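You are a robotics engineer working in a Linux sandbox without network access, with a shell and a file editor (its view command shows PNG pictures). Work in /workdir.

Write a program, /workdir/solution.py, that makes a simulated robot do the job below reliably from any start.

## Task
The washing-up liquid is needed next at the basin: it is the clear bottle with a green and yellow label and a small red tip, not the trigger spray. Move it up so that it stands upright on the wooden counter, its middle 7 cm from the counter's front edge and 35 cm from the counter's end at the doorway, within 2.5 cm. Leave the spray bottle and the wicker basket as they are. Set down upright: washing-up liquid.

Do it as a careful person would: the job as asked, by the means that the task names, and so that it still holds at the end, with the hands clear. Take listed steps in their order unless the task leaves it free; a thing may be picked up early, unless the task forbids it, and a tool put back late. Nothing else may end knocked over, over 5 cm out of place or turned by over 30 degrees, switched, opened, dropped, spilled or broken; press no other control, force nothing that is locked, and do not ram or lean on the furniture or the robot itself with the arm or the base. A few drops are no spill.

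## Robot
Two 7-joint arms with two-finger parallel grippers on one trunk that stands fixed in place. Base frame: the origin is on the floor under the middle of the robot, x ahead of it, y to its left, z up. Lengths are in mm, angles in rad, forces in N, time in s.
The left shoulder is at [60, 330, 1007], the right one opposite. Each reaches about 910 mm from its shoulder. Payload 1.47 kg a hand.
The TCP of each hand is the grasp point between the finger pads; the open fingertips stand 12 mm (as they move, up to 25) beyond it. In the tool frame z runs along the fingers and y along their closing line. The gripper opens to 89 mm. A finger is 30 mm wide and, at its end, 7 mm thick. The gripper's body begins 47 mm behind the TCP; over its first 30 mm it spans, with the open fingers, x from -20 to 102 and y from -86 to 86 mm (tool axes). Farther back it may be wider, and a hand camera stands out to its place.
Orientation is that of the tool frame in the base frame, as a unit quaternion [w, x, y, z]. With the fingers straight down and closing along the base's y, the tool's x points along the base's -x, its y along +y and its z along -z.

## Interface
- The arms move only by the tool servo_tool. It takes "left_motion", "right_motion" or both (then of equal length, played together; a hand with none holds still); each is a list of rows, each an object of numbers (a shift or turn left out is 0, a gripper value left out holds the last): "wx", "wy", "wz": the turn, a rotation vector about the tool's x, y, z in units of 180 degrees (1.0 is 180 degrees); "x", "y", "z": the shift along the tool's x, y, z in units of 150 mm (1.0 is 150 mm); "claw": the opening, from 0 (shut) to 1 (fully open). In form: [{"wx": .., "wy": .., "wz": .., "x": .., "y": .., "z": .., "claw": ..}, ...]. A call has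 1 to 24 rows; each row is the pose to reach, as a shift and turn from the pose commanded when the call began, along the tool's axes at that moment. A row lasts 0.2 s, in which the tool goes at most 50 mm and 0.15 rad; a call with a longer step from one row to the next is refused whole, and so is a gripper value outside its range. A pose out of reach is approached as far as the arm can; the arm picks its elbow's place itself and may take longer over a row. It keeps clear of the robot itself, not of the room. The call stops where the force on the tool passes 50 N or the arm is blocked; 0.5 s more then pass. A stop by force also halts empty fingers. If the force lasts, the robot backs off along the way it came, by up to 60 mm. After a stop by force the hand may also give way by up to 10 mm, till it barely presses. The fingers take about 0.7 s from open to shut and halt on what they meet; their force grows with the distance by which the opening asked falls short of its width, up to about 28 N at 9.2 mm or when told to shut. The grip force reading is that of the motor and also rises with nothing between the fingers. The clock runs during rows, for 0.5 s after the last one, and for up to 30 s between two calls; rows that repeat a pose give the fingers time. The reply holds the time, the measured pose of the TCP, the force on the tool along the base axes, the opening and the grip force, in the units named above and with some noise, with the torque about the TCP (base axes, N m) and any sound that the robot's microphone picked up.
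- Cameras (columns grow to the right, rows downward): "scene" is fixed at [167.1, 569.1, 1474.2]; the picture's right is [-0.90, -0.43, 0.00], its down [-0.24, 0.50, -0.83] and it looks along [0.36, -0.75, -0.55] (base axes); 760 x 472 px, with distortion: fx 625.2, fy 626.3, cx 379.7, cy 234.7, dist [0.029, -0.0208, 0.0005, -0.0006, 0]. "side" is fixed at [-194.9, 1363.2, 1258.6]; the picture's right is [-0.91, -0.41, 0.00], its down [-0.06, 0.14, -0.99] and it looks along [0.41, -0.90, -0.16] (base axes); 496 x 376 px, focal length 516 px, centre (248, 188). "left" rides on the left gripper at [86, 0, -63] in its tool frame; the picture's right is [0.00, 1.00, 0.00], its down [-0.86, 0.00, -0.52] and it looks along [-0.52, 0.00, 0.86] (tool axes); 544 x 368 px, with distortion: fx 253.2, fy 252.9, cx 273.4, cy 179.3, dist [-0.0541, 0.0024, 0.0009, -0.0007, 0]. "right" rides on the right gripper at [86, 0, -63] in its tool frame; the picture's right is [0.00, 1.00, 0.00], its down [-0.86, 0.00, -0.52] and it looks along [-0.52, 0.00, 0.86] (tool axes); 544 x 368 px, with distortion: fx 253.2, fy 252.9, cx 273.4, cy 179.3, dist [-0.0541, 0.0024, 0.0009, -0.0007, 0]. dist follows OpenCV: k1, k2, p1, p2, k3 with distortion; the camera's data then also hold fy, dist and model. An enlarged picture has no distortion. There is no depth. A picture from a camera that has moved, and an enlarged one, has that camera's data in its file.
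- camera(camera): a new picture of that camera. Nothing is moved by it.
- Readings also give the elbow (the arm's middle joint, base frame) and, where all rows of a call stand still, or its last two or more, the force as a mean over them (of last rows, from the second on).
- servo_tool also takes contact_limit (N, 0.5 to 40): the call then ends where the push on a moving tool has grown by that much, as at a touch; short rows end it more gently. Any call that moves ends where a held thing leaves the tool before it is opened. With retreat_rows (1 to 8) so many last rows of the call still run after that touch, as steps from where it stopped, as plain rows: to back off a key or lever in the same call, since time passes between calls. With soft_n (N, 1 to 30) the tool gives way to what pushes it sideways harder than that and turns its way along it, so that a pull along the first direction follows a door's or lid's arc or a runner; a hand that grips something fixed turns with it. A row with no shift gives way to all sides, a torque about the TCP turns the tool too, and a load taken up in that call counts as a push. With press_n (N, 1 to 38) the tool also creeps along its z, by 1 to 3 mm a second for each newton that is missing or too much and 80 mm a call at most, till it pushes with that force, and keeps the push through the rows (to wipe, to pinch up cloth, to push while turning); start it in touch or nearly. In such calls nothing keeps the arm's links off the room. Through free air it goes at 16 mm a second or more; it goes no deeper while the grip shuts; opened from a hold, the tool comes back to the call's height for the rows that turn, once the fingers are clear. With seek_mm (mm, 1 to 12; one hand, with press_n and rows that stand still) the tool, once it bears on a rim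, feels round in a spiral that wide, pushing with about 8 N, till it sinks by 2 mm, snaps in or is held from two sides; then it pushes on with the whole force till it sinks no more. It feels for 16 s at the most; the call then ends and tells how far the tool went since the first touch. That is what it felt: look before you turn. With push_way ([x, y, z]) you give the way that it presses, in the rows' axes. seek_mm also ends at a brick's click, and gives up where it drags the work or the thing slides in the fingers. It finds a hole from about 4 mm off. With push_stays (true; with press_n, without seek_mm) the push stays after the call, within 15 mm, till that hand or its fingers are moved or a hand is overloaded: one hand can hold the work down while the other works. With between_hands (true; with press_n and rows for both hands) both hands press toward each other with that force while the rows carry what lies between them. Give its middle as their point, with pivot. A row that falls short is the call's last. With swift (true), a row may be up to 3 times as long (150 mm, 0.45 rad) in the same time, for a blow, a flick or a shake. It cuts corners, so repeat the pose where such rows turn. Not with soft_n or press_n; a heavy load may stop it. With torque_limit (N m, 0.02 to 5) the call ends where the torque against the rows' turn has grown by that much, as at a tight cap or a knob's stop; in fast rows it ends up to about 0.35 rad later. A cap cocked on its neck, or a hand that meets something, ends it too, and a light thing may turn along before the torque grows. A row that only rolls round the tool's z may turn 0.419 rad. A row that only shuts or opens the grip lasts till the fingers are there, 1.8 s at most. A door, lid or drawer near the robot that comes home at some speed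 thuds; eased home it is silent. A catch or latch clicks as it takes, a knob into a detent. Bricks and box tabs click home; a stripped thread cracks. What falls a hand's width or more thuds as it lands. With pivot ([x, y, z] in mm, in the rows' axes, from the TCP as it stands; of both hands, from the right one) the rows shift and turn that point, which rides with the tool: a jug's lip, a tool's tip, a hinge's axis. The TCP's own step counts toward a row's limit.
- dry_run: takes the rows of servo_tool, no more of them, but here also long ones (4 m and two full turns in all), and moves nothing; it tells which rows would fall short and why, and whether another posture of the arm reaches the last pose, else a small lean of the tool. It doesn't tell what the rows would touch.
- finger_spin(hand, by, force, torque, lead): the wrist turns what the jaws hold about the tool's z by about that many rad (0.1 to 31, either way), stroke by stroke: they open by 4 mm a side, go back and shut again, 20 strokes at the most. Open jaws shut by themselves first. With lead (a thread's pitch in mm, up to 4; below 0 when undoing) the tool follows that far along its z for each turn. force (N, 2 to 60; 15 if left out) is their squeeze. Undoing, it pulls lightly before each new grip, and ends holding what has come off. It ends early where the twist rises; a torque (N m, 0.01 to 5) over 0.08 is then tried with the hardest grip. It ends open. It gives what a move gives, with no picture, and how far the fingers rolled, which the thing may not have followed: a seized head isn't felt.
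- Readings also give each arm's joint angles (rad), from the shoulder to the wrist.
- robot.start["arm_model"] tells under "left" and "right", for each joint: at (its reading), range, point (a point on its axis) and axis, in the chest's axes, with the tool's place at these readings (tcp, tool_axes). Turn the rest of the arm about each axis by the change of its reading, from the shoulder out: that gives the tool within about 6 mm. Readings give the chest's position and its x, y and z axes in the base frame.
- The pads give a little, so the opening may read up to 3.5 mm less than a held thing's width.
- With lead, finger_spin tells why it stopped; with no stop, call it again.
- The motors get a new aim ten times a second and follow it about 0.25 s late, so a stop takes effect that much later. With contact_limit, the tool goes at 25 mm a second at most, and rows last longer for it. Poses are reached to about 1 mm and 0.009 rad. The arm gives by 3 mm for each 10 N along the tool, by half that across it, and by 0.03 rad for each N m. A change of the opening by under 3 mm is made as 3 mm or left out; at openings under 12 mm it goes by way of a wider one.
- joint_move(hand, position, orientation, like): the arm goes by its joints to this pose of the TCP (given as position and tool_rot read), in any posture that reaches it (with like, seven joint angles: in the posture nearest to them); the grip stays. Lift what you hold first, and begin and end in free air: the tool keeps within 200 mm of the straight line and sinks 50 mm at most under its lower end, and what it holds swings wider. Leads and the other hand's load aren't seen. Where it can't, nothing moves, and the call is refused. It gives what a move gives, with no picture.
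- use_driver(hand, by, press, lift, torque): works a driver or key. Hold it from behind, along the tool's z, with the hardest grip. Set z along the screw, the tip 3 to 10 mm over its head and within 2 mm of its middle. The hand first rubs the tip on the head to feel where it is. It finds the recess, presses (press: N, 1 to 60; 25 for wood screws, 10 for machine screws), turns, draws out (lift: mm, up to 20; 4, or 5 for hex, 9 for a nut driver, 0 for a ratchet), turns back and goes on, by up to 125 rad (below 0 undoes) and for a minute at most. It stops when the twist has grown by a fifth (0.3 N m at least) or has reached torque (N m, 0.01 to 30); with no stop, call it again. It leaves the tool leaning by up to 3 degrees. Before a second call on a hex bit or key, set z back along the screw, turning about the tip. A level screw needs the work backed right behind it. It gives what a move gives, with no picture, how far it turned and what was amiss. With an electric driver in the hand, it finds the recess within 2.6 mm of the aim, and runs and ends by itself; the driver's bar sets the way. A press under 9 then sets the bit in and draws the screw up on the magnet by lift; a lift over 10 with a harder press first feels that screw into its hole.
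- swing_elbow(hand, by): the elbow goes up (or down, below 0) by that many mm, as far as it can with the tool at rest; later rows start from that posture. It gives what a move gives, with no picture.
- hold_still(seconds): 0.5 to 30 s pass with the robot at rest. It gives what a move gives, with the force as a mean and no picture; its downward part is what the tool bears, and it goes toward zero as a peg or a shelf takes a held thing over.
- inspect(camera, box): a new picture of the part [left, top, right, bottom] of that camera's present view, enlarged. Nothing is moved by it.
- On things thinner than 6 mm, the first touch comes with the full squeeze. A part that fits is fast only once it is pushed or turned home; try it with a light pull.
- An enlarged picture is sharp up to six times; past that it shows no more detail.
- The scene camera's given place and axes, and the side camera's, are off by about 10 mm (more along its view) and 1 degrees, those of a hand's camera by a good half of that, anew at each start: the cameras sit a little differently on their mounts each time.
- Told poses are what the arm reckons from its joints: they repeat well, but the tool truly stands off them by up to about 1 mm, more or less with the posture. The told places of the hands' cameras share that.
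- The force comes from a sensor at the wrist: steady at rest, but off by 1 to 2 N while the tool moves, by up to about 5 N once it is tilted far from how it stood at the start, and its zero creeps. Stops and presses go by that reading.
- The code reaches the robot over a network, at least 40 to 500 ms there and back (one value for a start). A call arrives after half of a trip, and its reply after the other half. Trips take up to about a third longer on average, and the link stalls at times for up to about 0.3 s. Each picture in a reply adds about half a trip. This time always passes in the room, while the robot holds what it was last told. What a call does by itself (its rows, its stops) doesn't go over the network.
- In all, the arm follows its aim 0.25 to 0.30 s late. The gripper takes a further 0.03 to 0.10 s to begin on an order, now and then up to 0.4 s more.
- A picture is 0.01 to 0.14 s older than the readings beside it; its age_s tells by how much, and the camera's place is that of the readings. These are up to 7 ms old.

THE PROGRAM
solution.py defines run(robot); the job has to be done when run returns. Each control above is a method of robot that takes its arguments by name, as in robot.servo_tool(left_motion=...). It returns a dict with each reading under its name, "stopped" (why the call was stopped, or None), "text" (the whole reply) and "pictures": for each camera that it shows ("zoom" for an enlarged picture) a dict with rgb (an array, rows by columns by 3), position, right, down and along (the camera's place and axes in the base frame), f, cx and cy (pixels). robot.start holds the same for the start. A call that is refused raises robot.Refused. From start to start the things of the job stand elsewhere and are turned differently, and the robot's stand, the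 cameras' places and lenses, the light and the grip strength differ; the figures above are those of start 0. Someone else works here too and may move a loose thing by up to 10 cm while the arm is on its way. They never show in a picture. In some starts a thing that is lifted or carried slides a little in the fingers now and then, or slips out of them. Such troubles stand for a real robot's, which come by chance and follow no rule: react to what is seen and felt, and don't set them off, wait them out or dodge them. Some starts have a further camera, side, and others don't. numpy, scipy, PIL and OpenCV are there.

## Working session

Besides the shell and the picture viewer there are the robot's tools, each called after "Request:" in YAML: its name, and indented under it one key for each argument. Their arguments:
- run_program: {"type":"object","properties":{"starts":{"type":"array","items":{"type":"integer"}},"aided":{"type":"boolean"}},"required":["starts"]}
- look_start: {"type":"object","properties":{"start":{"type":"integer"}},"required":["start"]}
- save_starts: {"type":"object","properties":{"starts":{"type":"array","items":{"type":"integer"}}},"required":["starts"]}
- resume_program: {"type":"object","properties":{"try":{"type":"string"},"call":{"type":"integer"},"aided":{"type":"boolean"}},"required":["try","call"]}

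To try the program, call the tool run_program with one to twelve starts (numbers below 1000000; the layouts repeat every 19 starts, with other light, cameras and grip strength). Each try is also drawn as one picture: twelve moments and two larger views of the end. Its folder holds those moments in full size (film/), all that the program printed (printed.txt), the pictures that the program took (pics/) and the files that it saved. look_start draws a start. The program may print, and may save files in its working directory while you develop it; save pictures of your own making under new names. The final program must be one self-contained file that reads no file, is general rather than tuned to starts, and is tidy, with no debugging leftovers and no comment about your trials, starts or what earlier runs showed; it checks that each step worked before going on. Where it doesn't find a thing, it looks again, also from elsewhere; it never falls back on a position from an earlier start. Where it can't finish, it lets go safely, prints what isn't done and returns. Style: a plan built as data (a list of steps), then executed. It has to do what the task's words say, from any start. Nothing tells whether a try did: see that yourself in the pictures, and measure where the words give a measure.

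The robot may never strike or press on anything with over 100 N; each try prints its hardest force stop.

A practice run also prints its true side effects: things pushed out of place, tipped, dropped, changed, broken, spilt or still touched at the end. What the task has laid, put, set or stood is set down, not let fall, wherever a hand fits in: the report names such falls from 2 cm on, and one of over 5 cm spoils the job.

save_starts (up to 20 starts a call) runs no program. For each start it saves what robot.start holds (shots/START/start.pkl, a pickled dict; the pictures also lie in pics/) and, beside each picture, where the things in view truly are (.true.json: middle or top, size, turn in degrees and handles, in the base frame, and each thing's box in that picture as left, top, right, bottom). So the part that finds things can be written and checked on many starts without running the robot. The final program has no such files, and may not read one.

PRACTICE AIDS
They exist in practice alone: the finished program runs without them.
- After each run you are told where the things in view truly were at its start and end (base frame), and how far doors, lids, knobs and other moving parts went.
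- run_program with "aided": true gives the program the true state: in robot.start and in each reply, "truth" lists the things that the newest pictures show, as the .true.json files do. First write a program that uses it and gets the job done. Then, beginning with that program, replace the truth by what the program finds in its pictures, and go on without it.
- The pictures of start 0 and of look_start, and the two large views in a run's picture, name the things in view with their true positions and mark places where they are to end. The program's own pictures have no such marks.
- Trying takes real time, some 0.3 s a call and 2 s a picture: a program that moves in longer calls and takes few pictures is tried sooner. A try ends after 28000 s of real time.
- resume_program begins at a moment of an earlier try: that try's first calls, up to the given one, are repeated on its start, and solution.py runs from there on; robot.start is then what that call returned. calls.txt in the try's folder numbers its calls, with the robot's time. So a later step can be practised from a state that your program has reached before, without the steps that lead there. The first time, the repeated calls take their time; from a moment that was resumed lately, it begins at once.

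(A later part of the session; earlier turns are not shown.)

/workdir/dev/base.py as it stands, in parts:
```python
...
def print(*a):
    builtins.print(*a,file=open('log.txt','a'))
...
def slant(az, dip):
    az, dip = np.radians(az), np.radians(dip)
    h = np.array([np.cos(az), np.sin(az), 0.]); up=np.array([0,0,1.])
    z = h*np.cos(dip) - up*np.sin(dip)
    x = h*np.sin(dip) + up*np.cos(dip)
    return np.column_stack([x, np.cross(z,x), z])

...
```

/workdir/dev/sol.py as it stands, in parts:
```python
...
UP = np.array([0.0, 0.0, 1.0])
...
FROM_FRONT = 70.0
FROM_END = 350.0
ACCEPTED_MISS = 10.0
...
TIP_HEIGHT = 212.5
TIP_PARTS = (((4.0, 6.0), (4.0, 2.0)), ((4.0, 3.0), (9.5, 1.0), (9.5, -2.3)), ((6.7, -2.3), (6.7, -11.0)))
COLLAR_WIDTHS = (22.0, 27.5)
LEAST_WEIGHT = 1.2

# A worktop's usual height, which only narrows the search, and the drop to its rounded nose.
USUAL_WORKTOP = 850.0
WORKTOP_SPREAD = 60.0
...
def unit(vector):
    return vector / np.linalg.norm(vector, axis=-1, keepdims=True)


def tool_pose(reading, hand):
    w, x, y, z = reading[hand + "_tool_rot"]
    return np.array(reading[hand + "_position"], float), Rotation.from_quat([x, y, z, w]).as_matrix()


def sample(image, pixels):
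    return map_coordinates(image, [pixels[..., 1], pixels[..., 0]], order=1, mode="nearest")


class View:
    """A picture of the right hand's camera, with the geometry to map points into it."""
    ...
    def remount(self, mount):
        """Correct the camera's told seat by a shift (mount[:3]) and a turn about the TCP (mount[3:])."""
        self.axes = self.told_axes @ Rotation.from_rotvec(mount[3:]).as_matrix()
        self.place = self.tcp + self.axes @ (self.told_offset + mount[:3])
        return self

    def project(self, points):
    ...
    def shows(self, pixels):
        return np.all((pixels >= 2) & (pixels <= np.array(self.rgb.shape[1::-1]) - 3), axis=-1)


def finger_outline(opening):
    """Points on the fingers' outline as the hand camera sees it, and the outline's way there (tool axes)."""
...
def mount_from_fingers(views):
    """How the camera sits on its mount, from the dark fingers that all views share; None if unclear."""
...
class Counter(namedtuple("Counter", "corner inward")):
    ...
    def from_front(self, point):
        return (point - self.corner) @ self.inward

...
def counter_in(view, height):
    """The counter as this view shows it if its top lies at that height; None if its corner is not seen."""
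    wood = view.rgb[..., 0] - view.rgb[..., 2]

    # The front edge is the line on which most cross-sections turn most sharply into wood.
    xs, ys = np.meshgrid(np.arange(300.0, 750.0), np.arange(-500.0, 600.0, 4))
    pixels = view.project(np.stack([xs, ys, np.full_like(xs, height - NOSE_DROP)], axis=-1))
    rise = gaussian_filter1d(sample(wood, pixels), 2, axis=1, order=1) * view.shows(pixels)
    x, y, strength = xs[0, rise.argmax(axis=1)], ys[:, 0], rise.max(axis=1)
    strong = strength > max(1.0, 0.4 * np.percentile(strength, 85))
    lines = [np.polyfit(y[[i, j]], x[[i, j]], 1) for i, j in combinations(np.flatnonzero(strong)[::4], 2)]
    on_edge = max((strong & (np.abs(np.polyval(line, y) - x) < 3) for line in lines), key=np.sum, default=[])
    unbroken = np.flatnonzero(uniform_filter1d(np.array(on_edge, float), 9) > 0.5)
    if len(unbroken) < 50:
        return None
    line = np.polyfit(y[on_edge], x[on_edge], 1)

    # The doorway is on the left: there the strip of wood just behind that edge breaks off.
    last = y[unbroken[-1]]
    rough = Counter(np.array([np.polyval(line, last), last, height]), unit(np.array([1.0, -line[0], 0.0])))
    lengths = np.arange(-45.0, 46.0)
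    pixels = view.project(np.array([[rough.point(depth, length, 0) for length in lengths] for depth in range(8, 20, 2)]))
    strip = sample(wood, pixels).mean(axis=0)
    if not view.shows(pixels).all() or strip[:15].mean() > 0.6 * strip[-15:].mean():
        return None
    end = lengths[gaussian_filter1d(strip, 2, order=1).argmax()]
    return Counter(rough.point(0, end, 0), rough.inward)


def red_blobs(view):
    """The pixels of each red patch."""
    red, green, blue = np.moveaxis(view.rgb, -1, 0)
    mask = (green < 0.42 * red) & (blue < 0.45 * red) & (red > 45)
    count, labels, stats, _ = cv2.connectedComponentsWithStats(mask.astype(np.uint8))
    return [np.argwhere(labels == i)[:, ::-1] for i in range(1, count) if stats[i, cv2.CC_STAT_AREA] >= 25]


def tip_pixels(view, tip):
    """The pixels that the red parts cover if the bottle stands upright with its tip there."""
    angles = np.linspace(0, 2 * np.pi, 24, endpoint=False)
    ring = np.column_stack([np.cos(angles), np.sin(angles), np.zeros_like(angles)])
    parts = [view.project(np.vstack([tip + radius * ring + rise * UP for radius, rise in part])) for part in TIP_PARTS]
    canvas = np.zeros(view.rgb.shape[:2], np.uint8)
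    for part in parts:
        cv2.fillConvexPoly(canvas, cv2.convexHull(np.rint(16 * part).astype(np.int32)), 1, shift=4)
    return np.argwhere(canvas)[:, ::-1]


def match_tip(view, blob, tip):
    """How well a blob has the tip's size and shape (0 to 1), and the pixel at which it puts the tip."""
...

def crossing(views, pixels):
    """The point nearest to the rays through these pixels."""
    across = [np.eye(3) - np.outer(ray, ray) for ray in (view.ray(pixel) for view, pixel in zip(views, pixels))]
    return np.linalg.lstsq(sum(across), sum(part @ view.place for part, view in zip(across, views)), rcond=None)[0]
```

```bash
cd /workdir && python3 - <<'E'
s=open('dev/sol.py').read()
s=s.replace('''# A worktop's usual height''','''# The hand comes at the cap from above and from the doorway's side, clear of basket and spray:
# heading from the counter's inward way and dip in degrees, and the TCP's place by the tip.
GRIP_HEADING, GRIP_DIP = -30.0, 42.0
GRIP_SHORT, GRIP_BELOW = 4.4, 7.5
GRIP_OPENING = 0.55
APPROACH = ((25.0, 140.0), (-25.0, 100.0), (15.0, 75.0), (0.0, 65.0))  # (aside, back) along the tool's axes
CARRY_HEIGHT = 14.0
CARRY_STAGE = 22.0
FREE_STRIP = 110.0

# Postures of the two arms at rest, and places to look from as (position, heading, dip).
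LEFT_REST = (340.0, 358.0, 1110.0), -143.0, 90.0
LEFT_JOINTS = (-0.1, -0.65, 0.0, 2.2, 0.0, 1.59, -2.6)
RIGHT_JOINTS = (0.07, -0.49, 0.75, 1.83, -0.11, 1.26, 0.84)
COUNTER_LOOKOUTS = (((350, 10, 1220), 0, 55), ((370, 50, 1240), 10, 52), ((320, 0, 1240), 0, 62))
# These are given from the counter's front edge, from its end, and over its top.
BOTTLE_LOOKOUTS = (((-50, 200, 340), -25, 30), ((-10, 330, 330), -20, 30),
                   ((10, 270, 380), -15, 38), ((-70, 300, 300), -10, 22))
MOST_SETBACKS = 12

# A worktop's usual height''')
s=s.replace('''def sample(image''','''def slant(heading, dip):
    """Tool axes with the fingers pointing that way (degrees), closing level, the camera on top."""
    return Rotation.from_euler("ZYZ", [heading, 90 + dip, 180], degrees=True).as_matrix()


def sample(image''')
s=s.replace('''    if not view.shows(pixels).all() or strip[:15].mean() > 0.6 * strip[-15:].mean():
        return None
''','''    fingertip_row = view.project(view.tcp + finger_outline(view.opening)[0] @ view.tool.T)[:, 1].min()
    in_the_open = view.shows(pixels).all() and pixels[..., 1].max() < fingertip_row
    if not in_the_open or strip[:15].mean() > 0.6 * strip[-15:].mean():
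        return None
''')
s=s.replace('''    mask = (green < 0.42 * red) & (blue < 0.45 * red) & (red > 45)
    count, labels, stats, _ = cv2.connectedComponentsWithStats(mask.astype(np.uint8))
''','''    core = (green < 0.42 * red) & (blue < 0.45 * red) & (red > 45)
    mask = cv2.dilate(core.astype(np.uint8), np.ones((5, 5))) & (green < 0.55 * red)
    count, labels, stats, _ = cv2.connectedComponentsWithStats(mask)
''')
s+='''

def tip_in(views, counter):
    """The bottle's tip and its pixels in two views, or None: the red thing of the right height, size and shape."""
    best, found = 0.5, None
    for blobs in product(*map(red_blobs, views)):
        pixels = [blob.mean(axis=0) for blob in blobs]
        point = crossing(views, pixels)
        miss = max(np.linalg.norm(view.project(point) - pixel) for view, pixel in zip(views, pixels))
        if miss > 5 or abs(point[2] - counter.corner[2] - TIP_HEIGHT) > WORKTOP_SPREAD:
            continue
        scores, pixels = zip(*(match_tip(view, blob, point) for view, blob in zip(views, blobs)))
        if min(scores) > best:
            best, found = min(scores), (crossing(views, pixels), pixels)
    return found


def blob_at(view, tip, reach):
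    """The blob that shows the tip within reach (mm) of where it is expected, and the tip's pixel."""
    reach *= view.focal[0] / np.linalg.norm(tip - view.place)
    for blob in red_blobs(view):
        score, pixel = match_tip(view, blob, tip)
        if score > 0.5 and np.linalg.norm(pixel - view.project(tip)) < reach:
            return blob, pixel
    raise Setback("the bottle's tip is not where it was")


class Track:
    """Sightings of the standing bottle's tip. Together they give its place and the camera's turn."""

    def __init__(self, views, pixels, tip, mount):
        self.sightings = list(zip(views, pixels))
        self.tip, self.mount, self.first_mount = tip, mount, mount

    def add(self, view):
        self.sightings.append((view, blob_at(view.remount(self.mount), self.tip, 10)[1]))

        def misfit(trial):
            mount = np.append(self.mount[:3], trial[3:])
            gaps = [each.remount(mount).project(trial[:3]) - pixel for each, pixel in self.sightings]
            return np.append(np.ravel(gaps), 50 * (trial[3:] - self.first_mount[3:]))

        fit = least_squares(misfit, np.append(self.tip, self.mount[3:]), x_scale=[1] * 3 + [0.01] * 3)
        if np.abs(fit.fun).max() > 3:
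            raise Setback("the views of the bottle disagree")
        self.tip, self.mount = fit.x[:3], np.append(self.mount[:3], fit.x[3:])


class Setback(Exception):
    """A step did not work."""


class Job:
    """The robot, what it has learnt of the scene, and the steps of the plan."""

    def __init__(self, robot):
        self.robot, self.reading = robot, robot.start
        self.mount = np.zeros(6)
        self.counter = self.counter_view = self.track = None
        self.at_bottle = self.gripping = False
        self.empty_force = self.grip_height = self.held_tip = self.held_area = None

    # Moving and sensing

    def pose(self, hand="right"):
        return tool_pose(self.reading, hand)

    def servo(self, position, axes, hand="right", opening=None, step=35.0, rest=0, **options):
        """Go in a straight line to a pose, in rows of at most step mm, and stay there for rest rows."""
        here, facing = self.pose(hand)
        shift, turn = (position - here) @ facing, Rotation.from_matrix(facing.T @ axes).as_rotvec()
        count = int(np.ceil(max(1, np.linalg.norm(shift) / step, np.linalg.norm(turn) / 0.13)))
        parts = [min(1.0, i / count) for i in range(1, count + rest + 1)]
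        rows = [dict(zip(("x", "y", "z", "wx", "wy", "wz"), (part * np.append(shift / 150, turn / np.pi)).tolist()))
                for part in parts]
        if opening is not None:
            rows = [dict(row, claw=opening) for row in rows]
        self.reading = self.robot.servo_tool(**{hand + "_motion": rows}, **options)

    def go(self, position, axes, hand="right", **options):
        self.servo(position, axes, hand, **options)
        self.check_arrival(position, hand)

    def swing(self, hand, place, joints):
        position, axes = np.array(place[0], float), slant(*place[1:])
        orientation = np.roll(Rotation.from_matrix(axes).as_quat(), 1)
        self.reading = self.robot.joint_move(
            hand=hand, position=position.tolist(), orientation=orientation.tolist(), like=list(joints))
        self.check_arrival(position, hand)

    def check_arrival(self, position, hand):
        if self.reading["stopped"]:
            raise Setback(self.reading["stopped"])
        if np.linalg.norm(self.pose(hand)[0] - position) > 8:
            raise Setback(f"the {hand} hand fell short of its aim")

    def set_fingers(self, opening):
        self.reading = self.robot.servo_tool(right_motion=[{"claw": opening}] * 4)

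    def upward_force(self):
        self.reading = self.robot.hold_still(seconds=0.5)
        return self.reading["right_ft_force"][2]

    def bears_bottle(self):
        return self.empty_force - self.upward_force() > LEAST_WEIGHT

    def look(self):
        return View(self.robot.camera(camera="right")["pictures"]["right"], self.reading).remount(self.mount)

    def look_from(self, lookout, **options):
        place, heading, dip = lookout
        self.go(self.counter.point(*place), slant(self.counter.heading() + heading, dip), **options)
        return self.look()

    def grip_pose(self, tip, aside=0.0, back=0.0):
        axes = slant(self.counter.heading() + GRIP_HEADING, GRIP_DIP)
        ahead = np.cross(axes[:, 1], -UP)
        return tip - GRIP_SHORT * ahead - GRIP_BELOW * UP + axes @ (0, aside, -back), axes

    def goal(self):
        """Where the tip is when the bottle stands at its place."""
        return self.counter.point(FROM_FRONT, FROM_END, TIP_HEIGHT)

    def check_hold(self):
        if not self.bears_bottle():
            raise Setback("the bottle's weight has left the hand")
        view = self.look()
        tip = view.tcp + view.tool @ self.held_tip
        area = len(blob_at(view, tip, 6)[0])
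        if np.linalg.norm(tip - view.place) * (np.sqrt(self.held_area / area) - 1) > 6:
            raise Setback("the bottle has slid down in the fingers")

    # The steps

    def park_left_arm(self):
        position, axes = self.pose("left")
        self.go(np.array([LEFT_REST[0][0] - 10, position[1], max(position[2], LEFT_REST[0][2] + 10)]), axes, "left")
        self.swing("left", LEFT_REST, LEFT_JOINTS)

    def raise_right_hand(self):
        self.swing("right", COUNTER_LOOKOUTS[0], RIGHT_JOINTS)

    def find_counter(self):
        for position, heading, dip in COUNTER_LOOKOUTS:
            self.go(np.array(position, float), slant(heading, dip), opening=1.0, rest=2)
            self.counter_view = self.look()
            self.counter = counter_in(self.counter_view, USUAL_WORKTOP)
            if self.counter is not None:
                return
        raise Setback("the counter's corner is not in sight")

    def calibrate_camera(self):
        views = [self.counter_view]
        for lookout in BOTTLE_LOOKOUTS:
            views.append(self.look_from(lookout, opening=1.0))
            mount = mount_from_fingers(views) if len(views) >= 3 else None
            if mount is not None:
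                self.mount = mount
                return
        raise Setback("the fingers' outline is not clear")

    def find_bottle(self):
        earlier = []
        for lookout in BOTTLE_LOOKOUTS:
            view = self.look_from(lookout)
            for other in reversed(earlier):
                found = tip_in((other, view), self.counter)
                if found is not None:
                    self.track = Track((other, view), found[1], found[0], self.mount)
                    return
            earlier.append(view)
        raise Setback("no upright bottle with a red tip is in sight")

    def close_in(self):
        for aside, back in APPROACH:
            self.go(*self.grip_pose(self.track.tip, aside, back), opening=GRIP_OPENING)
            self.track.add(self.look())
        self.mount = self.track.mount

    def measure_counter(self):
        """The bottle has now given the counter's height, and the camera's seat is known."""
        counter = counter_in(self.counter_view.remount(self.mount), self.track.tip[2] - TIP_HEIGHT)
        if counter is None:
            raise Setback("the counter's corner is not clear")
        self.counter = counter

    def grip(self):
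        self.at_bottle = True
        self.go(*self.grip_pose(self.track.tip), contact_limit=4)
        view = self.look()
        blob_at(view, self.track.tip, 4)
        self.empty_force = self.upward_force()
        self.gripping, self.grip_height = True, view.tcp[2]
        self.set_fingers(0.0)
        if not COLLAR_WIDTHS[0] < self.reading["right_width"] < COLLAR_WIDTHS[1]:
            raise Setback("the fingers did not close on the collar")
        self.held_tip = (self.track.tip - view.tcp) @ view.tool
        self.held_area = len(blob_at(self.look(), self.track.tip, 6)[0])

    def lift(self):
        self.go(*self.grip_pose(self.track.tip + CARRY_HEIGHT * UP), step=5)
        self.check_hold()

    def carry(self):
        """Straight out from between the other things to the free strip in front, then to the place."""
        first = self.track.tip
        out = first - max(0.0, self.counter.from_front(first) - FREE_STRIP) * self.counter.inward
        for start, end in ((first, out), (out, self.goal())):
            stages = int(np.ceil(np.linalg.norm(end - start) / CARRY_STAGE))
            for tip in np.linspace(start, end, stages + 1)[1:]:
                self.go(*self.grip_pose(tip + CARRY_HEIGHT * UP), step=8)
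                self.check_hold()

    def set_down(self):
        """Lower the bottle until the counter has its weight."""
        for depth in (1.0, 4.0, 8.0):
            if not self.bears_bottle():
                return
            position, axes = self.pose()
            position[2] = self.grip_height - depth
            self.servo(position, axes, step=2, contact_limit=2.5)
        if self.bears_bottle():
            raise Setback("the counter did not take the bottle's weight")

    def let_go(self):
        self.set_fingers(GRIP_OPENING)
        if self.reading["right_width"] < COLLAR_WIDTHS[1] + 10:
            raise Setback("the fingers did not open")
        self.gripping = False

    def draw_back(self):
        position, axes = self.pose()
        self.go(position - 120 * axes[:, 2], axes, step=20)
        self.at_bottle = False

    def check_place(self):
        self.find_bottle()
        miss = self.track.tip - self.goal()
        if np.linalg.norm(miss[:2]) > ACCEPTED_MISS or abs(miss[2]) > 15:
            raise Setback(f"the bottle stands {np.linalg.norm(miss):.0f} mm from its place")

    def withdraw(self):
        place, heading, dip = BOTTLE_LOOKOUTS[0]
        self.go(self.counter.point(*place), slant(self.counter.heading() + heading, dip))

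    def make_safe(self):
        """After a setback: leave the bottle standing on the counter, with the hand off it."""
        if self.gripping:
            self.set_down()
            self.let_go()
        if self.at_bottle:
            self.draw_back()


# Each step names the step from which the plan goes on if it fails.
Step = namedtuple("Step", "name action retry_from")
PLAN = [
    Step("park the left arm", Job.park_left_arm, "park the left arm"),
    Step("raise the right hand", Job.raise_right_hand, "raise the right hand"),
    Step("find the counter", Job.find_counter, "find the counter"),
    Step("calibrate the camera", Job.calibrate_camera, "find the counter"),
    Step("find the bottle", Job.find_bottle, "find the bottle"),
    Step("close in on the cap", Job.close_in, "find the bottle"),
    Step("measure the counter", Job.measure_counter, "find the counter"),
    Step("grip the collar", Job.grip, "find the bottle"),
    Step("lift the bottle", Job.lift, "find the bottle"),
    Step("carry it to its place", Job.carry, "find the bottle"),
    Step("set it down", Job.set_down, "find the bottle"),
    Step("let go", Job.let_go, "find the bottle"),
    Step("draw back", Job.draw_back, "find the bottle"),
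    Step("check its place", Job.check_place, "find the bottle"),
    Step("withdraw the hand", Job.withdraw, "withdraw the hand"),
]


def run(robot):
    job, names = Job(robot), [step.name for step in PLAN]
    index = setbacks = 0
    while index < len(PLAN):
        step = PLAN[index]
        try:
            step.action(job)
            index += 1
        except (Setback, robot.Refused) as trouble:
            print(f"Could not {step.name}: {trouble}")
            index, setbacks = names.index(step.retry_from), setbacks + 1
            try:
                job.make_safe()
            except (Setback, robot.Refused) as further:
                print(f"Could not get clear of the bottle: {further}")
                setbacks = MOST_SETBACKS
            if setbacks >= MOST_SETBACKS:
                print("Not done: " + ", ".join(names[index:]) + ".")
                return
    print("The washing-up liquid stands at its place.")
'''
open('dev/sol.py','w').write(s)
open('dev/tail.py','w').write('''

import pickle as _pk, builtins as _bi
_run = run
def run(robot):
    log = []
    f = open("log.txt", "w")
    def P(*a): _bi.print(*a, file=f); f.flush()
    def tr(r):
        T = r.get("truth") or []
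        return [(t["centre"], t["yaw"], t["tilt"]) for t in T if t["name"] == "washing-up liquid cap"]
    class Spy:
        start, Refused = robot.start, robot.Refused
        def __getattr__(s, n):
            def call(**k):
                r = getattr(robot, n)(**k)
                if n == "camera":
                    log.append((state["step"], "right", r["pictures"]["right"], state["last"], r.get("truth")))
                else:
                    state["last"] = {a: b for a, b in r.items() if a != "pictures"}
                    P("   ", n[:5], r["time"], r["right_position"], "F", r["right_ft_force"], "w", r["right_width"], "el", r["right_elbow"], r["stopped"] or "", [l for l in r["text"].split("\\n") if "leant" in l or "ound" in l] or "", tr(r) or "")
                return r
            return call
    state = {"step": "", "last": None}
    def wrap(st):
        def act(job):
            state["step"] = st.name; P(st.name)
            try:
                st.action(job)
            except Exception as e:
                P("!!", repr(e)); raise
            finally:
                P("  =", job.track and job.track.tip.round(1), job.counter and job.goal().round(1), job.mount[:3].round(1), np.degrees(job.mount[3:]).round(2))
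        return st._replace(action=act)
    PLAN[:] = [wrap(s) for s in PLAN]
    try:
        _run(Spy())
    finally:
        _pk.dump(log, open("log.pkl", "wb"))
''')
E
python3 - <<'E'
import sys; sys.path.insert(0,'/workdir/dev')
import sol, base, numpy as np
print(np.abs(sol.slant(-30,42)-base.slant(-30,42)).max(), sol.slant(-143,90).round(2), np.cross(sol.slant(-30,42)[:,1],-sol.UP))
E
cd /workdir; python3 dev/t4.py | cut -c1-220 | awk 'NR<=16'
```

```text
1.1102230246251565e-16 [[-0.8 -0.6 -0. ]
 [-0.6  0.8 -0. ]
 [ 0.   0.  -1. ]] [ 0.8660254 -0.5        0.       ]
006_start10/ raw [5.5 5.2] fing [-0.   0.6] rot [0.8 1.3] None [ 0.2  0.1 -0. ] tip [0.9 1.1 3.3] iou [0.59, 0.66, 0.91, 0.94, 0.96]
       0.61 0.0 [ 0.4  0.6 -0.8];
006_start11/ raw [-6.   5.1] fing [-1.7  1.2] rot [-2.6  0.2] None [-0.1  0.5 -0.1] tip [-0.1 -1.1 -0.9] iou [0.61, 0.67, 0.86, 0.92, 0.92]
       0.62 0.2 [ 0.3  0.1 -3.7]; 0.59 0.4 [ -8.2 164.9 -52.4]; 0.38 0.1 [-139.6  190.8  -57.8];
006_start12/ raw [1.2 6.6] fing [-0.5  2.9] rot [-1.4  0.8] None [-0.   0.4 -0.2] tip [-0.2 -1.2  2.4] iou [0.73, 0.82, 0.92, 0.97, 0.97]
       0.74 0.0 [ 1.2 -0.6 -1.4]; 0.46 0.1 [ 43.2 137.2 -38.9]; 0.28 6.0 [ -0.5 107.5  -3.4];
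006_start13/ raw [-3.  -6.1] fing [-1.7  0.2] rot [0.8 1.2] None [ 0.3  0.1 -0.3] tip [0.6 0.6 3. ] iou [0.62, 0.68, 0.84, 0.92, 0.96]
       0.66 0.1 [ 0.7  0.1 -2.7];
006_start14/ raw [-5.1  4.9] fing [-6.8  1. ] rot [-4.3  3.6] None [ 0.4 -0.1  1. ] tip [ 0.5 -0.9 -0.2] iou [0.54, 0.57, 0.79, 0.91, 0.94]
       0.55 0.1 [-0.6 -1.3 -5.6];
006_start15/ raw [-1.6  7.1] fing [-4.3 -2.7] rot [-2.5 -0.9] None [ 0.3 -0.2 -0. ] tip [ 0.5 -0.6  1. ] iou [0.71, 0.76, 0.9, 0.93, 0.97]
       0.71 0.1 [ 0.3 -1.1 -4.1]; 0.07 1.4 [-93.4  46.4  86.5];
006_start2/l raw [0.3 6.2] fing [-3.2 -1.7] rot [-3.5 -0.6] None [-0.1  0.1 -0.2] tip [ 0.6 -0.7 -2.4] iou [0.64, 0.66, 0.84, 0.86, 0.86]
       0.66 0.1 [-0.3 -1.4 -4.6]; 0.55 0.4 [-40.4 141.8 -75.7]; 0.44 0.0 [-93.1 111.4 -20.9];
006_start5/l raw [-6.5  3. ] fing [-1.6  1.2] rot [0.9 1.4] None [ 0.2 -0.1 -0.3] tip [ 0.3 -0.9  2.1] iou [0.6, 0.68, 0.84, 0.83, 0.92]
       0.61 0.4 [-0.5 -1.2 -1.3];
```

```bash
cd /workdir && python3 - <<'E'
s=open('dev/sol.py').read()
s=s.replace("& (green < 0.55 * red)\n","& (np.maximum(green, blue) < 0.55 * red)\n")
s=s.replace('''    parts = [view.project(np.vstack([tip + radius * ring + rise * UP for radius, rise in part])) for part in TIP_PARTS]
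''','''    half_pixel = 0.5 * np.linalg.norm(tip - view.place) / view.focal[0]
    parts = [view.project(np.vstack([tip + (radius - half_pixel) * ring + rise * UP for radius, rise in part]))
             for part in TIP_PARTS]
''')
s=s.replace('''def crossing(views''','''def has_collar(view, blob, tip):
    """Whether the side of the cap under this red blob is white."""
    toward = unit((view.place - tip) * (1, 1, 0))
    pixel = view.project(tip + COLLAR_RADIUS * toward - COLLAR_BELOW * UP)
    colour = np.array([sample(plane, pixel[None])[0] for plane in np.moveaxis(view.rgb, -1, 0)])
    return colour.min() > 0.6 * max(colour.max(), view.rgb[blob[:, 1], blob[:, 0], 0].mean())


def crossing(views''')
s=s.replace("COLLAR_WIDTHS = (","COLLAR_RADIUS, COLLAR_BELOW = 12.5, 21.0\nCOLLAR_WIDTHS = (")
s=s.replace("        if min(scores) > best:\n","        if min(scores) > best and any(has_collar(view, blob, point) for view, blob in zip(views, blobs)):\n")
open('dev/sol.py','w').write(s)
E
cat > dev/t5.py <<'E'
import sys; sys.path.insert(0,'/workdir/dev')
from sol import *
import pickle,glob,time
from vis import tr
np.set_printoptions(precision=0,suppress=True,linewidth=170)
for f in sorted(glob.glob('/workdir/runs/00[67]*/log.pkl')):
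    L=pickle.load(open(f,'rb'))
    Vs={e[0]:View(e[2],e[3],e[1]) for e in L if e[1]!='scene'}
    P=np.array(tr(L[0][4],'washing-up liquid cap')['centre'])+[0,0,13.5]
    m=mount_from_fingers([Vs[k] for k in('v0','v1','v2')])
    for v in Vs.values(): v.remount(m)
    views=[Vs['v1'],Vs['v2']]
    c=[]
    for bs in product(*map(red_blobs,views)):
        px=[b.mean(0) for b in bs]; X=crossing(views,px)
        miss=max(np.linalg.norm(v.project(X)-p) for v,p in zip(views,px))
        if miss<6 and abs(X[2]-1060)<100: c.append((round(min(match_tip(v,b,X)[0] for v,b in zip(views,bs)),2),[int(has_collar(v,b,X)) for v,b in zip(views,bs)],X-P))
    c.sort(key=lambda a:-a[0])
    print(f[14:26],[len(red_blobs(v)) for v in views],*[f'{a} {b} {x};' for a,b,x in c[:3]])
E
python3 dev/t5.py
```

```text
006_start10/ [2, 1] 0.69 [1, 1] [ 0.  0. -1.];
006_start11/ [12, 7] 0.7 [1, 1] [ 0. -0. -4.]; 0.57 [0, 0] [ -8. 165. -52.]; 0.41 [0, 0] [-140.  191.  -58.];
006_start12/ [7, 6] 0.84 [1, 1] [ 1. -1. -1.]; 0.47 [0, 0] [ 44. 137. -39.]; 0.27 [0, 0] [ -1. 107.  -3.];
006_start13/ [1, 2] 0.75 [1, 1] [ 1.  0. -3.];
006_start14/ [1, 3] 0.62 [1, 1] [-1. -2. -6.];
006_start15/ [2, 3] 0.82 [1, 1] [ 0. -1. -4.]; 0.08 [0, 0] [-93.  46.  86.];
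006_start2/l [6, 5] 0.73 [1, 1] [-0. -1. -5.]; 0.52 [0, 0] [-40. 142. -76.]; 0.47 [0, 0] [-93. 111. -21.];
006_start5/l [1, 1] 0.67 [1, 1] [-1. -1. -1.];
006_start6/l [1, 1] 0.68 [1, 1] [ 1. -2. -3.];
006_start7/l [4, 2] 0.86 [1, 1] [-0. -2.  3.]; 0.16 [0, 0] [-37. 171. -63.];
006_start8/l [1, 2] 0.65 [1, 1] [-3. -1.  0.];
006_start9/l [12, 8] 0.78 [1, 1] [-1. -1. -7.]; 0.3 [0, 0] [  7. 128. -71.]; 0.27 [0, 0] [-131.  166.  -67.];
007_start0/l [1, 2] 0.83 [1, 1] [ 3. -0. -1.];
007_start16/ [3, 2] 0.82 [1, 1] [ 0.  2. -5.];
007_start17/ [1, 1] 0.78 [1, 1] [ 2.  2. -4.];
007_start18/ [2, 1] 0.81 [1, 1] [-0.  2. -6.];
007_start2/l [11, 6] 0.76 [1, 1] [ 1.  0. -5.]; 0.47 [0, 1] [-73. 123. -87.]; 0.42 [0, 0] [-102.  112.   -9.];
007_start31/ [2, 3] 0.75 [1, 1] [ 1.  1. -1.]; 0.22 [0, 0] [ 33. 107. -26.];
```

```bash
cd /workdir && sed -i 's/if min(scores) > best and any(/if min(scores) > best and all(/' dev/sol.py && cat dev/sol.py dev/tail.py > solution.py && python3 -c "import solution"
```

```text
(no output)
```

Request:
run_program:
  starts: [0,16,17,18]
  aided: true

```text
start 0: the program ran to its end; ended at 81 s after 79 calls; force stops 0; side effects: none; picture: runs/008_start0/film.png
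truly, at the start (base frame, mm): washing-up liquid bottle middle [614.0, -46.0, 944.0], turned 84.0 degrees; vanity top top [630.0, 50.0, 848.0], turned -180.0 degrees; lined wicker basket middle [607.0, 124.0, 948.0], turned -180.0 degrees; washing-up liquid cap middle [614.0, -46.0, 1047.0], turned 84.0 degrees; purple toilet roll pack middle [607.0, 122.0, 928.0]; thin toilet roll middle [647.0, 124.0, 908.0], turned 180.0 degrees; hot tap knob middle [726.0, -383.0, 1096.0], turned to 0.0 degrees (shut 0.0, open 90.0); red spray trigger middle [753.0, -110.0, 1068.0], turned to -0.0 degrees (shut 0.0, open 22.0); glass cleaner spray middle [714.0, -110.0, 978.0], turned -180.0 degrees; heater cord middle [204.0, -498.0, 1340.0]; blue tap lever middle [749.0, -354.0, 1248.0], turned to 0.0 degrees (shut 0.0, open 90.0); hand soap bottle middle [708.0, -485.0, 963.0], turned -149.0 degrees
truly, at the end (base frame, mm): washing-up liquid bottle middle [548.0, -80.0, 944.0], turned 84.0 degrees; washing-up liquid cap middle [548.0, -80.0, 1047.0], turned 84.0 degrees; lined wicker basket middle [607.0, 124.0, 948.0], turned -180.0 degrees; purple toilet roll pack middle [607.0, 122.0, 928.0]; thin toilet roll middle [567.0, 124.0, 908.0], turned -130.0 degrees; thin toilet roll middle [647.0, 124.0, 908.0], turned 180.0 degrees; dark teal towel middle [394.0, 692.0, 1288.0], its own corners [[511.0, 666.0, 894.0], [287.0, 721.0, 885.0], [261.0, 691.0, 1284.0], [493.0, 643.0, 1274.0]], 7% lying open; red spray trigger middle [753.0, -110.0, 1068.0], turned to -0.0 degrees (shut 0.0, open 22.0); glass cleaner spray middle [714.0, -110.0, 978.0], turned -180.0 degrees
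truly, parts that move: hot tap knob turns from 0 (shut) to 90 (open) degrees: 0 at the start, 0 to 0 on the way, 0 at the end; red spray trigger turns from 0 (shut) to 22 (open) degrees: -0 at the start, -0 to -0 on the way, -0 at the end; blue tap lever turns from 0 (shut) to 90 (open) degrees: 0 at the start, 0 to 0 on the way, 0 at the end
Could not carry it to its place: the bottle's weight has left the hand
The washing-up liquid stands at its place.

start 16: the program ran to its end; ended at 69 s after 63 calls; force stops 0; side effects: none; picture: runs/008_start16/film.png
truly, at the start (base frame, mm): washing-up liquid bottle middle [691.0, -91.0, 944.0], turned 11.0 degrees; thin toilet roll middle [567.0, 74.0, 908.0], turned -130.0 degrees; lined wicker basket middle [607.0, 74.0, 948.0], turned 180.0 degrees; purple toilet roll pack middle [607.0, 71.0, 928.0]; washing-up liquid cap middle [691.0, -91.0, 1047.0], turned 11.0 degrees; thin toilet roll middle [647.0, 74.0, 908.0], turned 180.0 degrees; red spray trigger middle [753.0, -160.0, 1068.0], turned to -0.0 degrees (shut 0.0, open 22.0); glass cleaner spray middle [713.0, -160.0, 978.0], turned 180.0 degrees; hot tap knob middle [726.0, -433.0, 1096.0], turned to 0.0 degrees (shut 0.0, open 90.0); hand soap pump middle [703.0, -528.0, 1039.0], slid to -0.0 (shut 0.0, open 12.0)
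truly, at the end (base frame, mm): washing-up liquid bottle middle [548.0, -129.0, 944.0], turned 11.0 degrees; vanity top top [630.0, 0.0, 848.0], turned 180.0 degrees; washing-up liquid cap middle [548.0, -129.0, 1047.0], turned 11.0 degrees; lined wicker basket middle [607.0, 74.0, 948.0], turned 180.0 degrees; purple toilet roll pack middle [607.0, 71.0, 928.0]; thin toilet roll middle [567.0, 74.0, 908.0], turned -130.0 degrees; thin toilet roll middle [647.0, 74.0, 908.0], turned 180.0 degrees; red spray trigger middle [753.0, -160.0, 1068.0], turned to -0.0 degrees (shut 0.0, open 22.0); glass cleaner spray middle [713.0, -160.0, 978.0], turned 180.0 degrees
truly, parts that move: red spray trigger turns from 0 (shut) to 22 (open) degrees: -0 at the start, -0 to -0 on the way, -0 at the end; hot tap knob turns from 0 (shut) to 90 (open) degrees: 0 at the start, 0 to 0 on the way, 0 at the end; hand soap pump slides from 0 (shut) to 12 (open) mm: -0 at the start, -0 to -0 on the way, -0 at the end
The washing-up liquid stands at its place.

start 17: the program ran to its end; ended at 62 s after 57 calls; force stops 0; side effects: none; picture: runs/008_start17/film.png
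truly, at the start (base frame, mm): washing-up liquid bottle middle [643.0, -80.0, 944.0], turned 30.0 degrees; vanity top top [630.0, 0.0, 848.0], turned 180.0 degrees; thin toilet roll middle [567.0, 74.0, 908.0], turned -130.0 degrees; lined wicker basket middle [607.0, 74.0, 948.0], turned 180.0 degrees; purple toilet roll pack middle [607.0, 71.0, 928.0]; washing-up liquid cap middle [643.0, -80.0, 1047.0], turned 30.0 degrees; thin toilet roll middle [647.0, 74.0, 908.0], turned 180.0 degrees; red spray trigger middle [753.0, -160.0, 1068.0], turned to -0.0 degrees (shut 0.0, open 22.0); hot tap knob middle [726.0, -433.0, 1096.0], turned to 0.0 degrees (shut 0.0, open 90.0); glass cleaner spray middle [713.0, -160.0, 978.0], turned 180.0 degrees; blue tap lever middle [749.0, -404.0, 1248.0], turned to 0.0 degrees (shut 0.0, open 90.0); heater cord middle [204.0, -548.0, 1340.0]
truly, at the end (base frame, mm): washing-up liquid bottle middle [548.0, -129.0, 944.0], turned 30.0 degrees; vanity top top [630.0, 0.0, 848.0], turned 180.0 degrees; washing-up liquid cap middle [548.0, -129.0, 1047.0], turned 30.0 degrees; lined wicker basket middle [607.0, 74.0, 948.0], turned 180.0 degrees; purple toilet roll pack middle [607.0, 71.0, 928.0]; thin toilet roll middle [567.0, 74.0, 908.0], turned -130.0 degrees; dark teal towel middle [394.0, 642.0, 1288.0], its own corners [[511.0, 616.0, 894.0], [287.0, 671.0, 885.0], [262.0, 641.0, 1284.0], [493.0, 592.0, 1274.0]], 7% lying open; thin toilet roll middle [647.0, 74.0, 908.0], turned 180.0 degrees; red spray trigger middle [753.0, -160.0, 1068.0], turned to -0.0 degrees (shut 0.0, open 22.0); glass cleaner spray middle [713.0, -160.0, 978.0], turned 180.0 degrees
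truly, parts that move: red spray trigger turns from 0 (shut) to 22 (open) degrees: -0 at the start, -0 to -0 on the way, -0 at the end; hot tap knob turns from 0 (shut) to 90 (open) degrees: 0 at the start, 0 to 0 on the way, 0 at the end; blue tap lever turns from 0 (shut) to 90 (open) degrees: 0 at the start, 0 to 0 on the way, 0 at the end
The washing-up liquid stands at its place.

start 18: the program ran to its end; ended at 54 s after 54 calls; force stops 0; side effects: none; picture: runs/008_start18/film.png
truly, at the start (base frame, mm): washing-up liquid bottle middle [610.0, -127.0, 944.0], turned -36.0 degrees; vanity top top [630.0, -50.0, 848.0], turned 180.0 degrees; lined wicker basket middle [607.0, 24.0, 948.0], turned 180.0 degrees; thin toilet roll middle [567.0, 24.0, 908.0], turned -130.0 degrees; purple toilet roll pack middle [607.0, 21.0, 928.0]; washing-up liquid cap middle [610.0, -127.0, 1047.0], turned -36.0 degrees; thin toilet roll middle [647.0, 24.0, 908.0], turned 180.0 degrees; glass cleaner spray middle [713.0, -210.0, 978.0], turned 180.0 degrees; heater cord middle [204.0, -598.0, 1340.0]
truly, at the end (base frame, mm): washing-up liquid bottle middle [547.0, -179.0, 944.0], turned -36.0 degrees; vanity top top [630.0, -50.0, 848.0], turned 180.0 degrees; washing-up liquid cap middle [547.0, -179.0, 1047.0], turned -36.0 degrees; lined wicker basket middle [607.0, 24.0, 948.0], turned 180.0 degrees; purple toilet roll pack middle [607.0, 21.0, 928.0]; thin toilet roll middle [567.0, 24.0, 908.0], turned -130.0 degrees; thin toilet roll middle [647.0, 24.0, 908.0], turned 180.0 degrees; red spray trigger middle [753.0, -210.0, 1068.0], turned to -0.0 degrees (shut 0.0, open 22.0); glass cleaner spray middle [713.0, -210.0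, 978.0], turned 180.0 degrees
truly, parts that move: red spray trigger turns from 0 (shut) to 22 (open) degrees: -0 at the start, -0 to -0 on the way, -0 at the end; blue tap lever turns from 0 (shut) to 90 (open) degrees: 0 at the start, 0 to 0 on the way, 0 at the end; hot tap knob turns from 0 (shut) to 90 (open) degrees: 0 at the start, 0 to 0 on the way, 0 at the end; hand soap pump slides from 0 (shut) to 12 (open) mm: -0 at the start, -0 to -0 on the way, -0 at the end
The washing-up liquid stands at its place.
```

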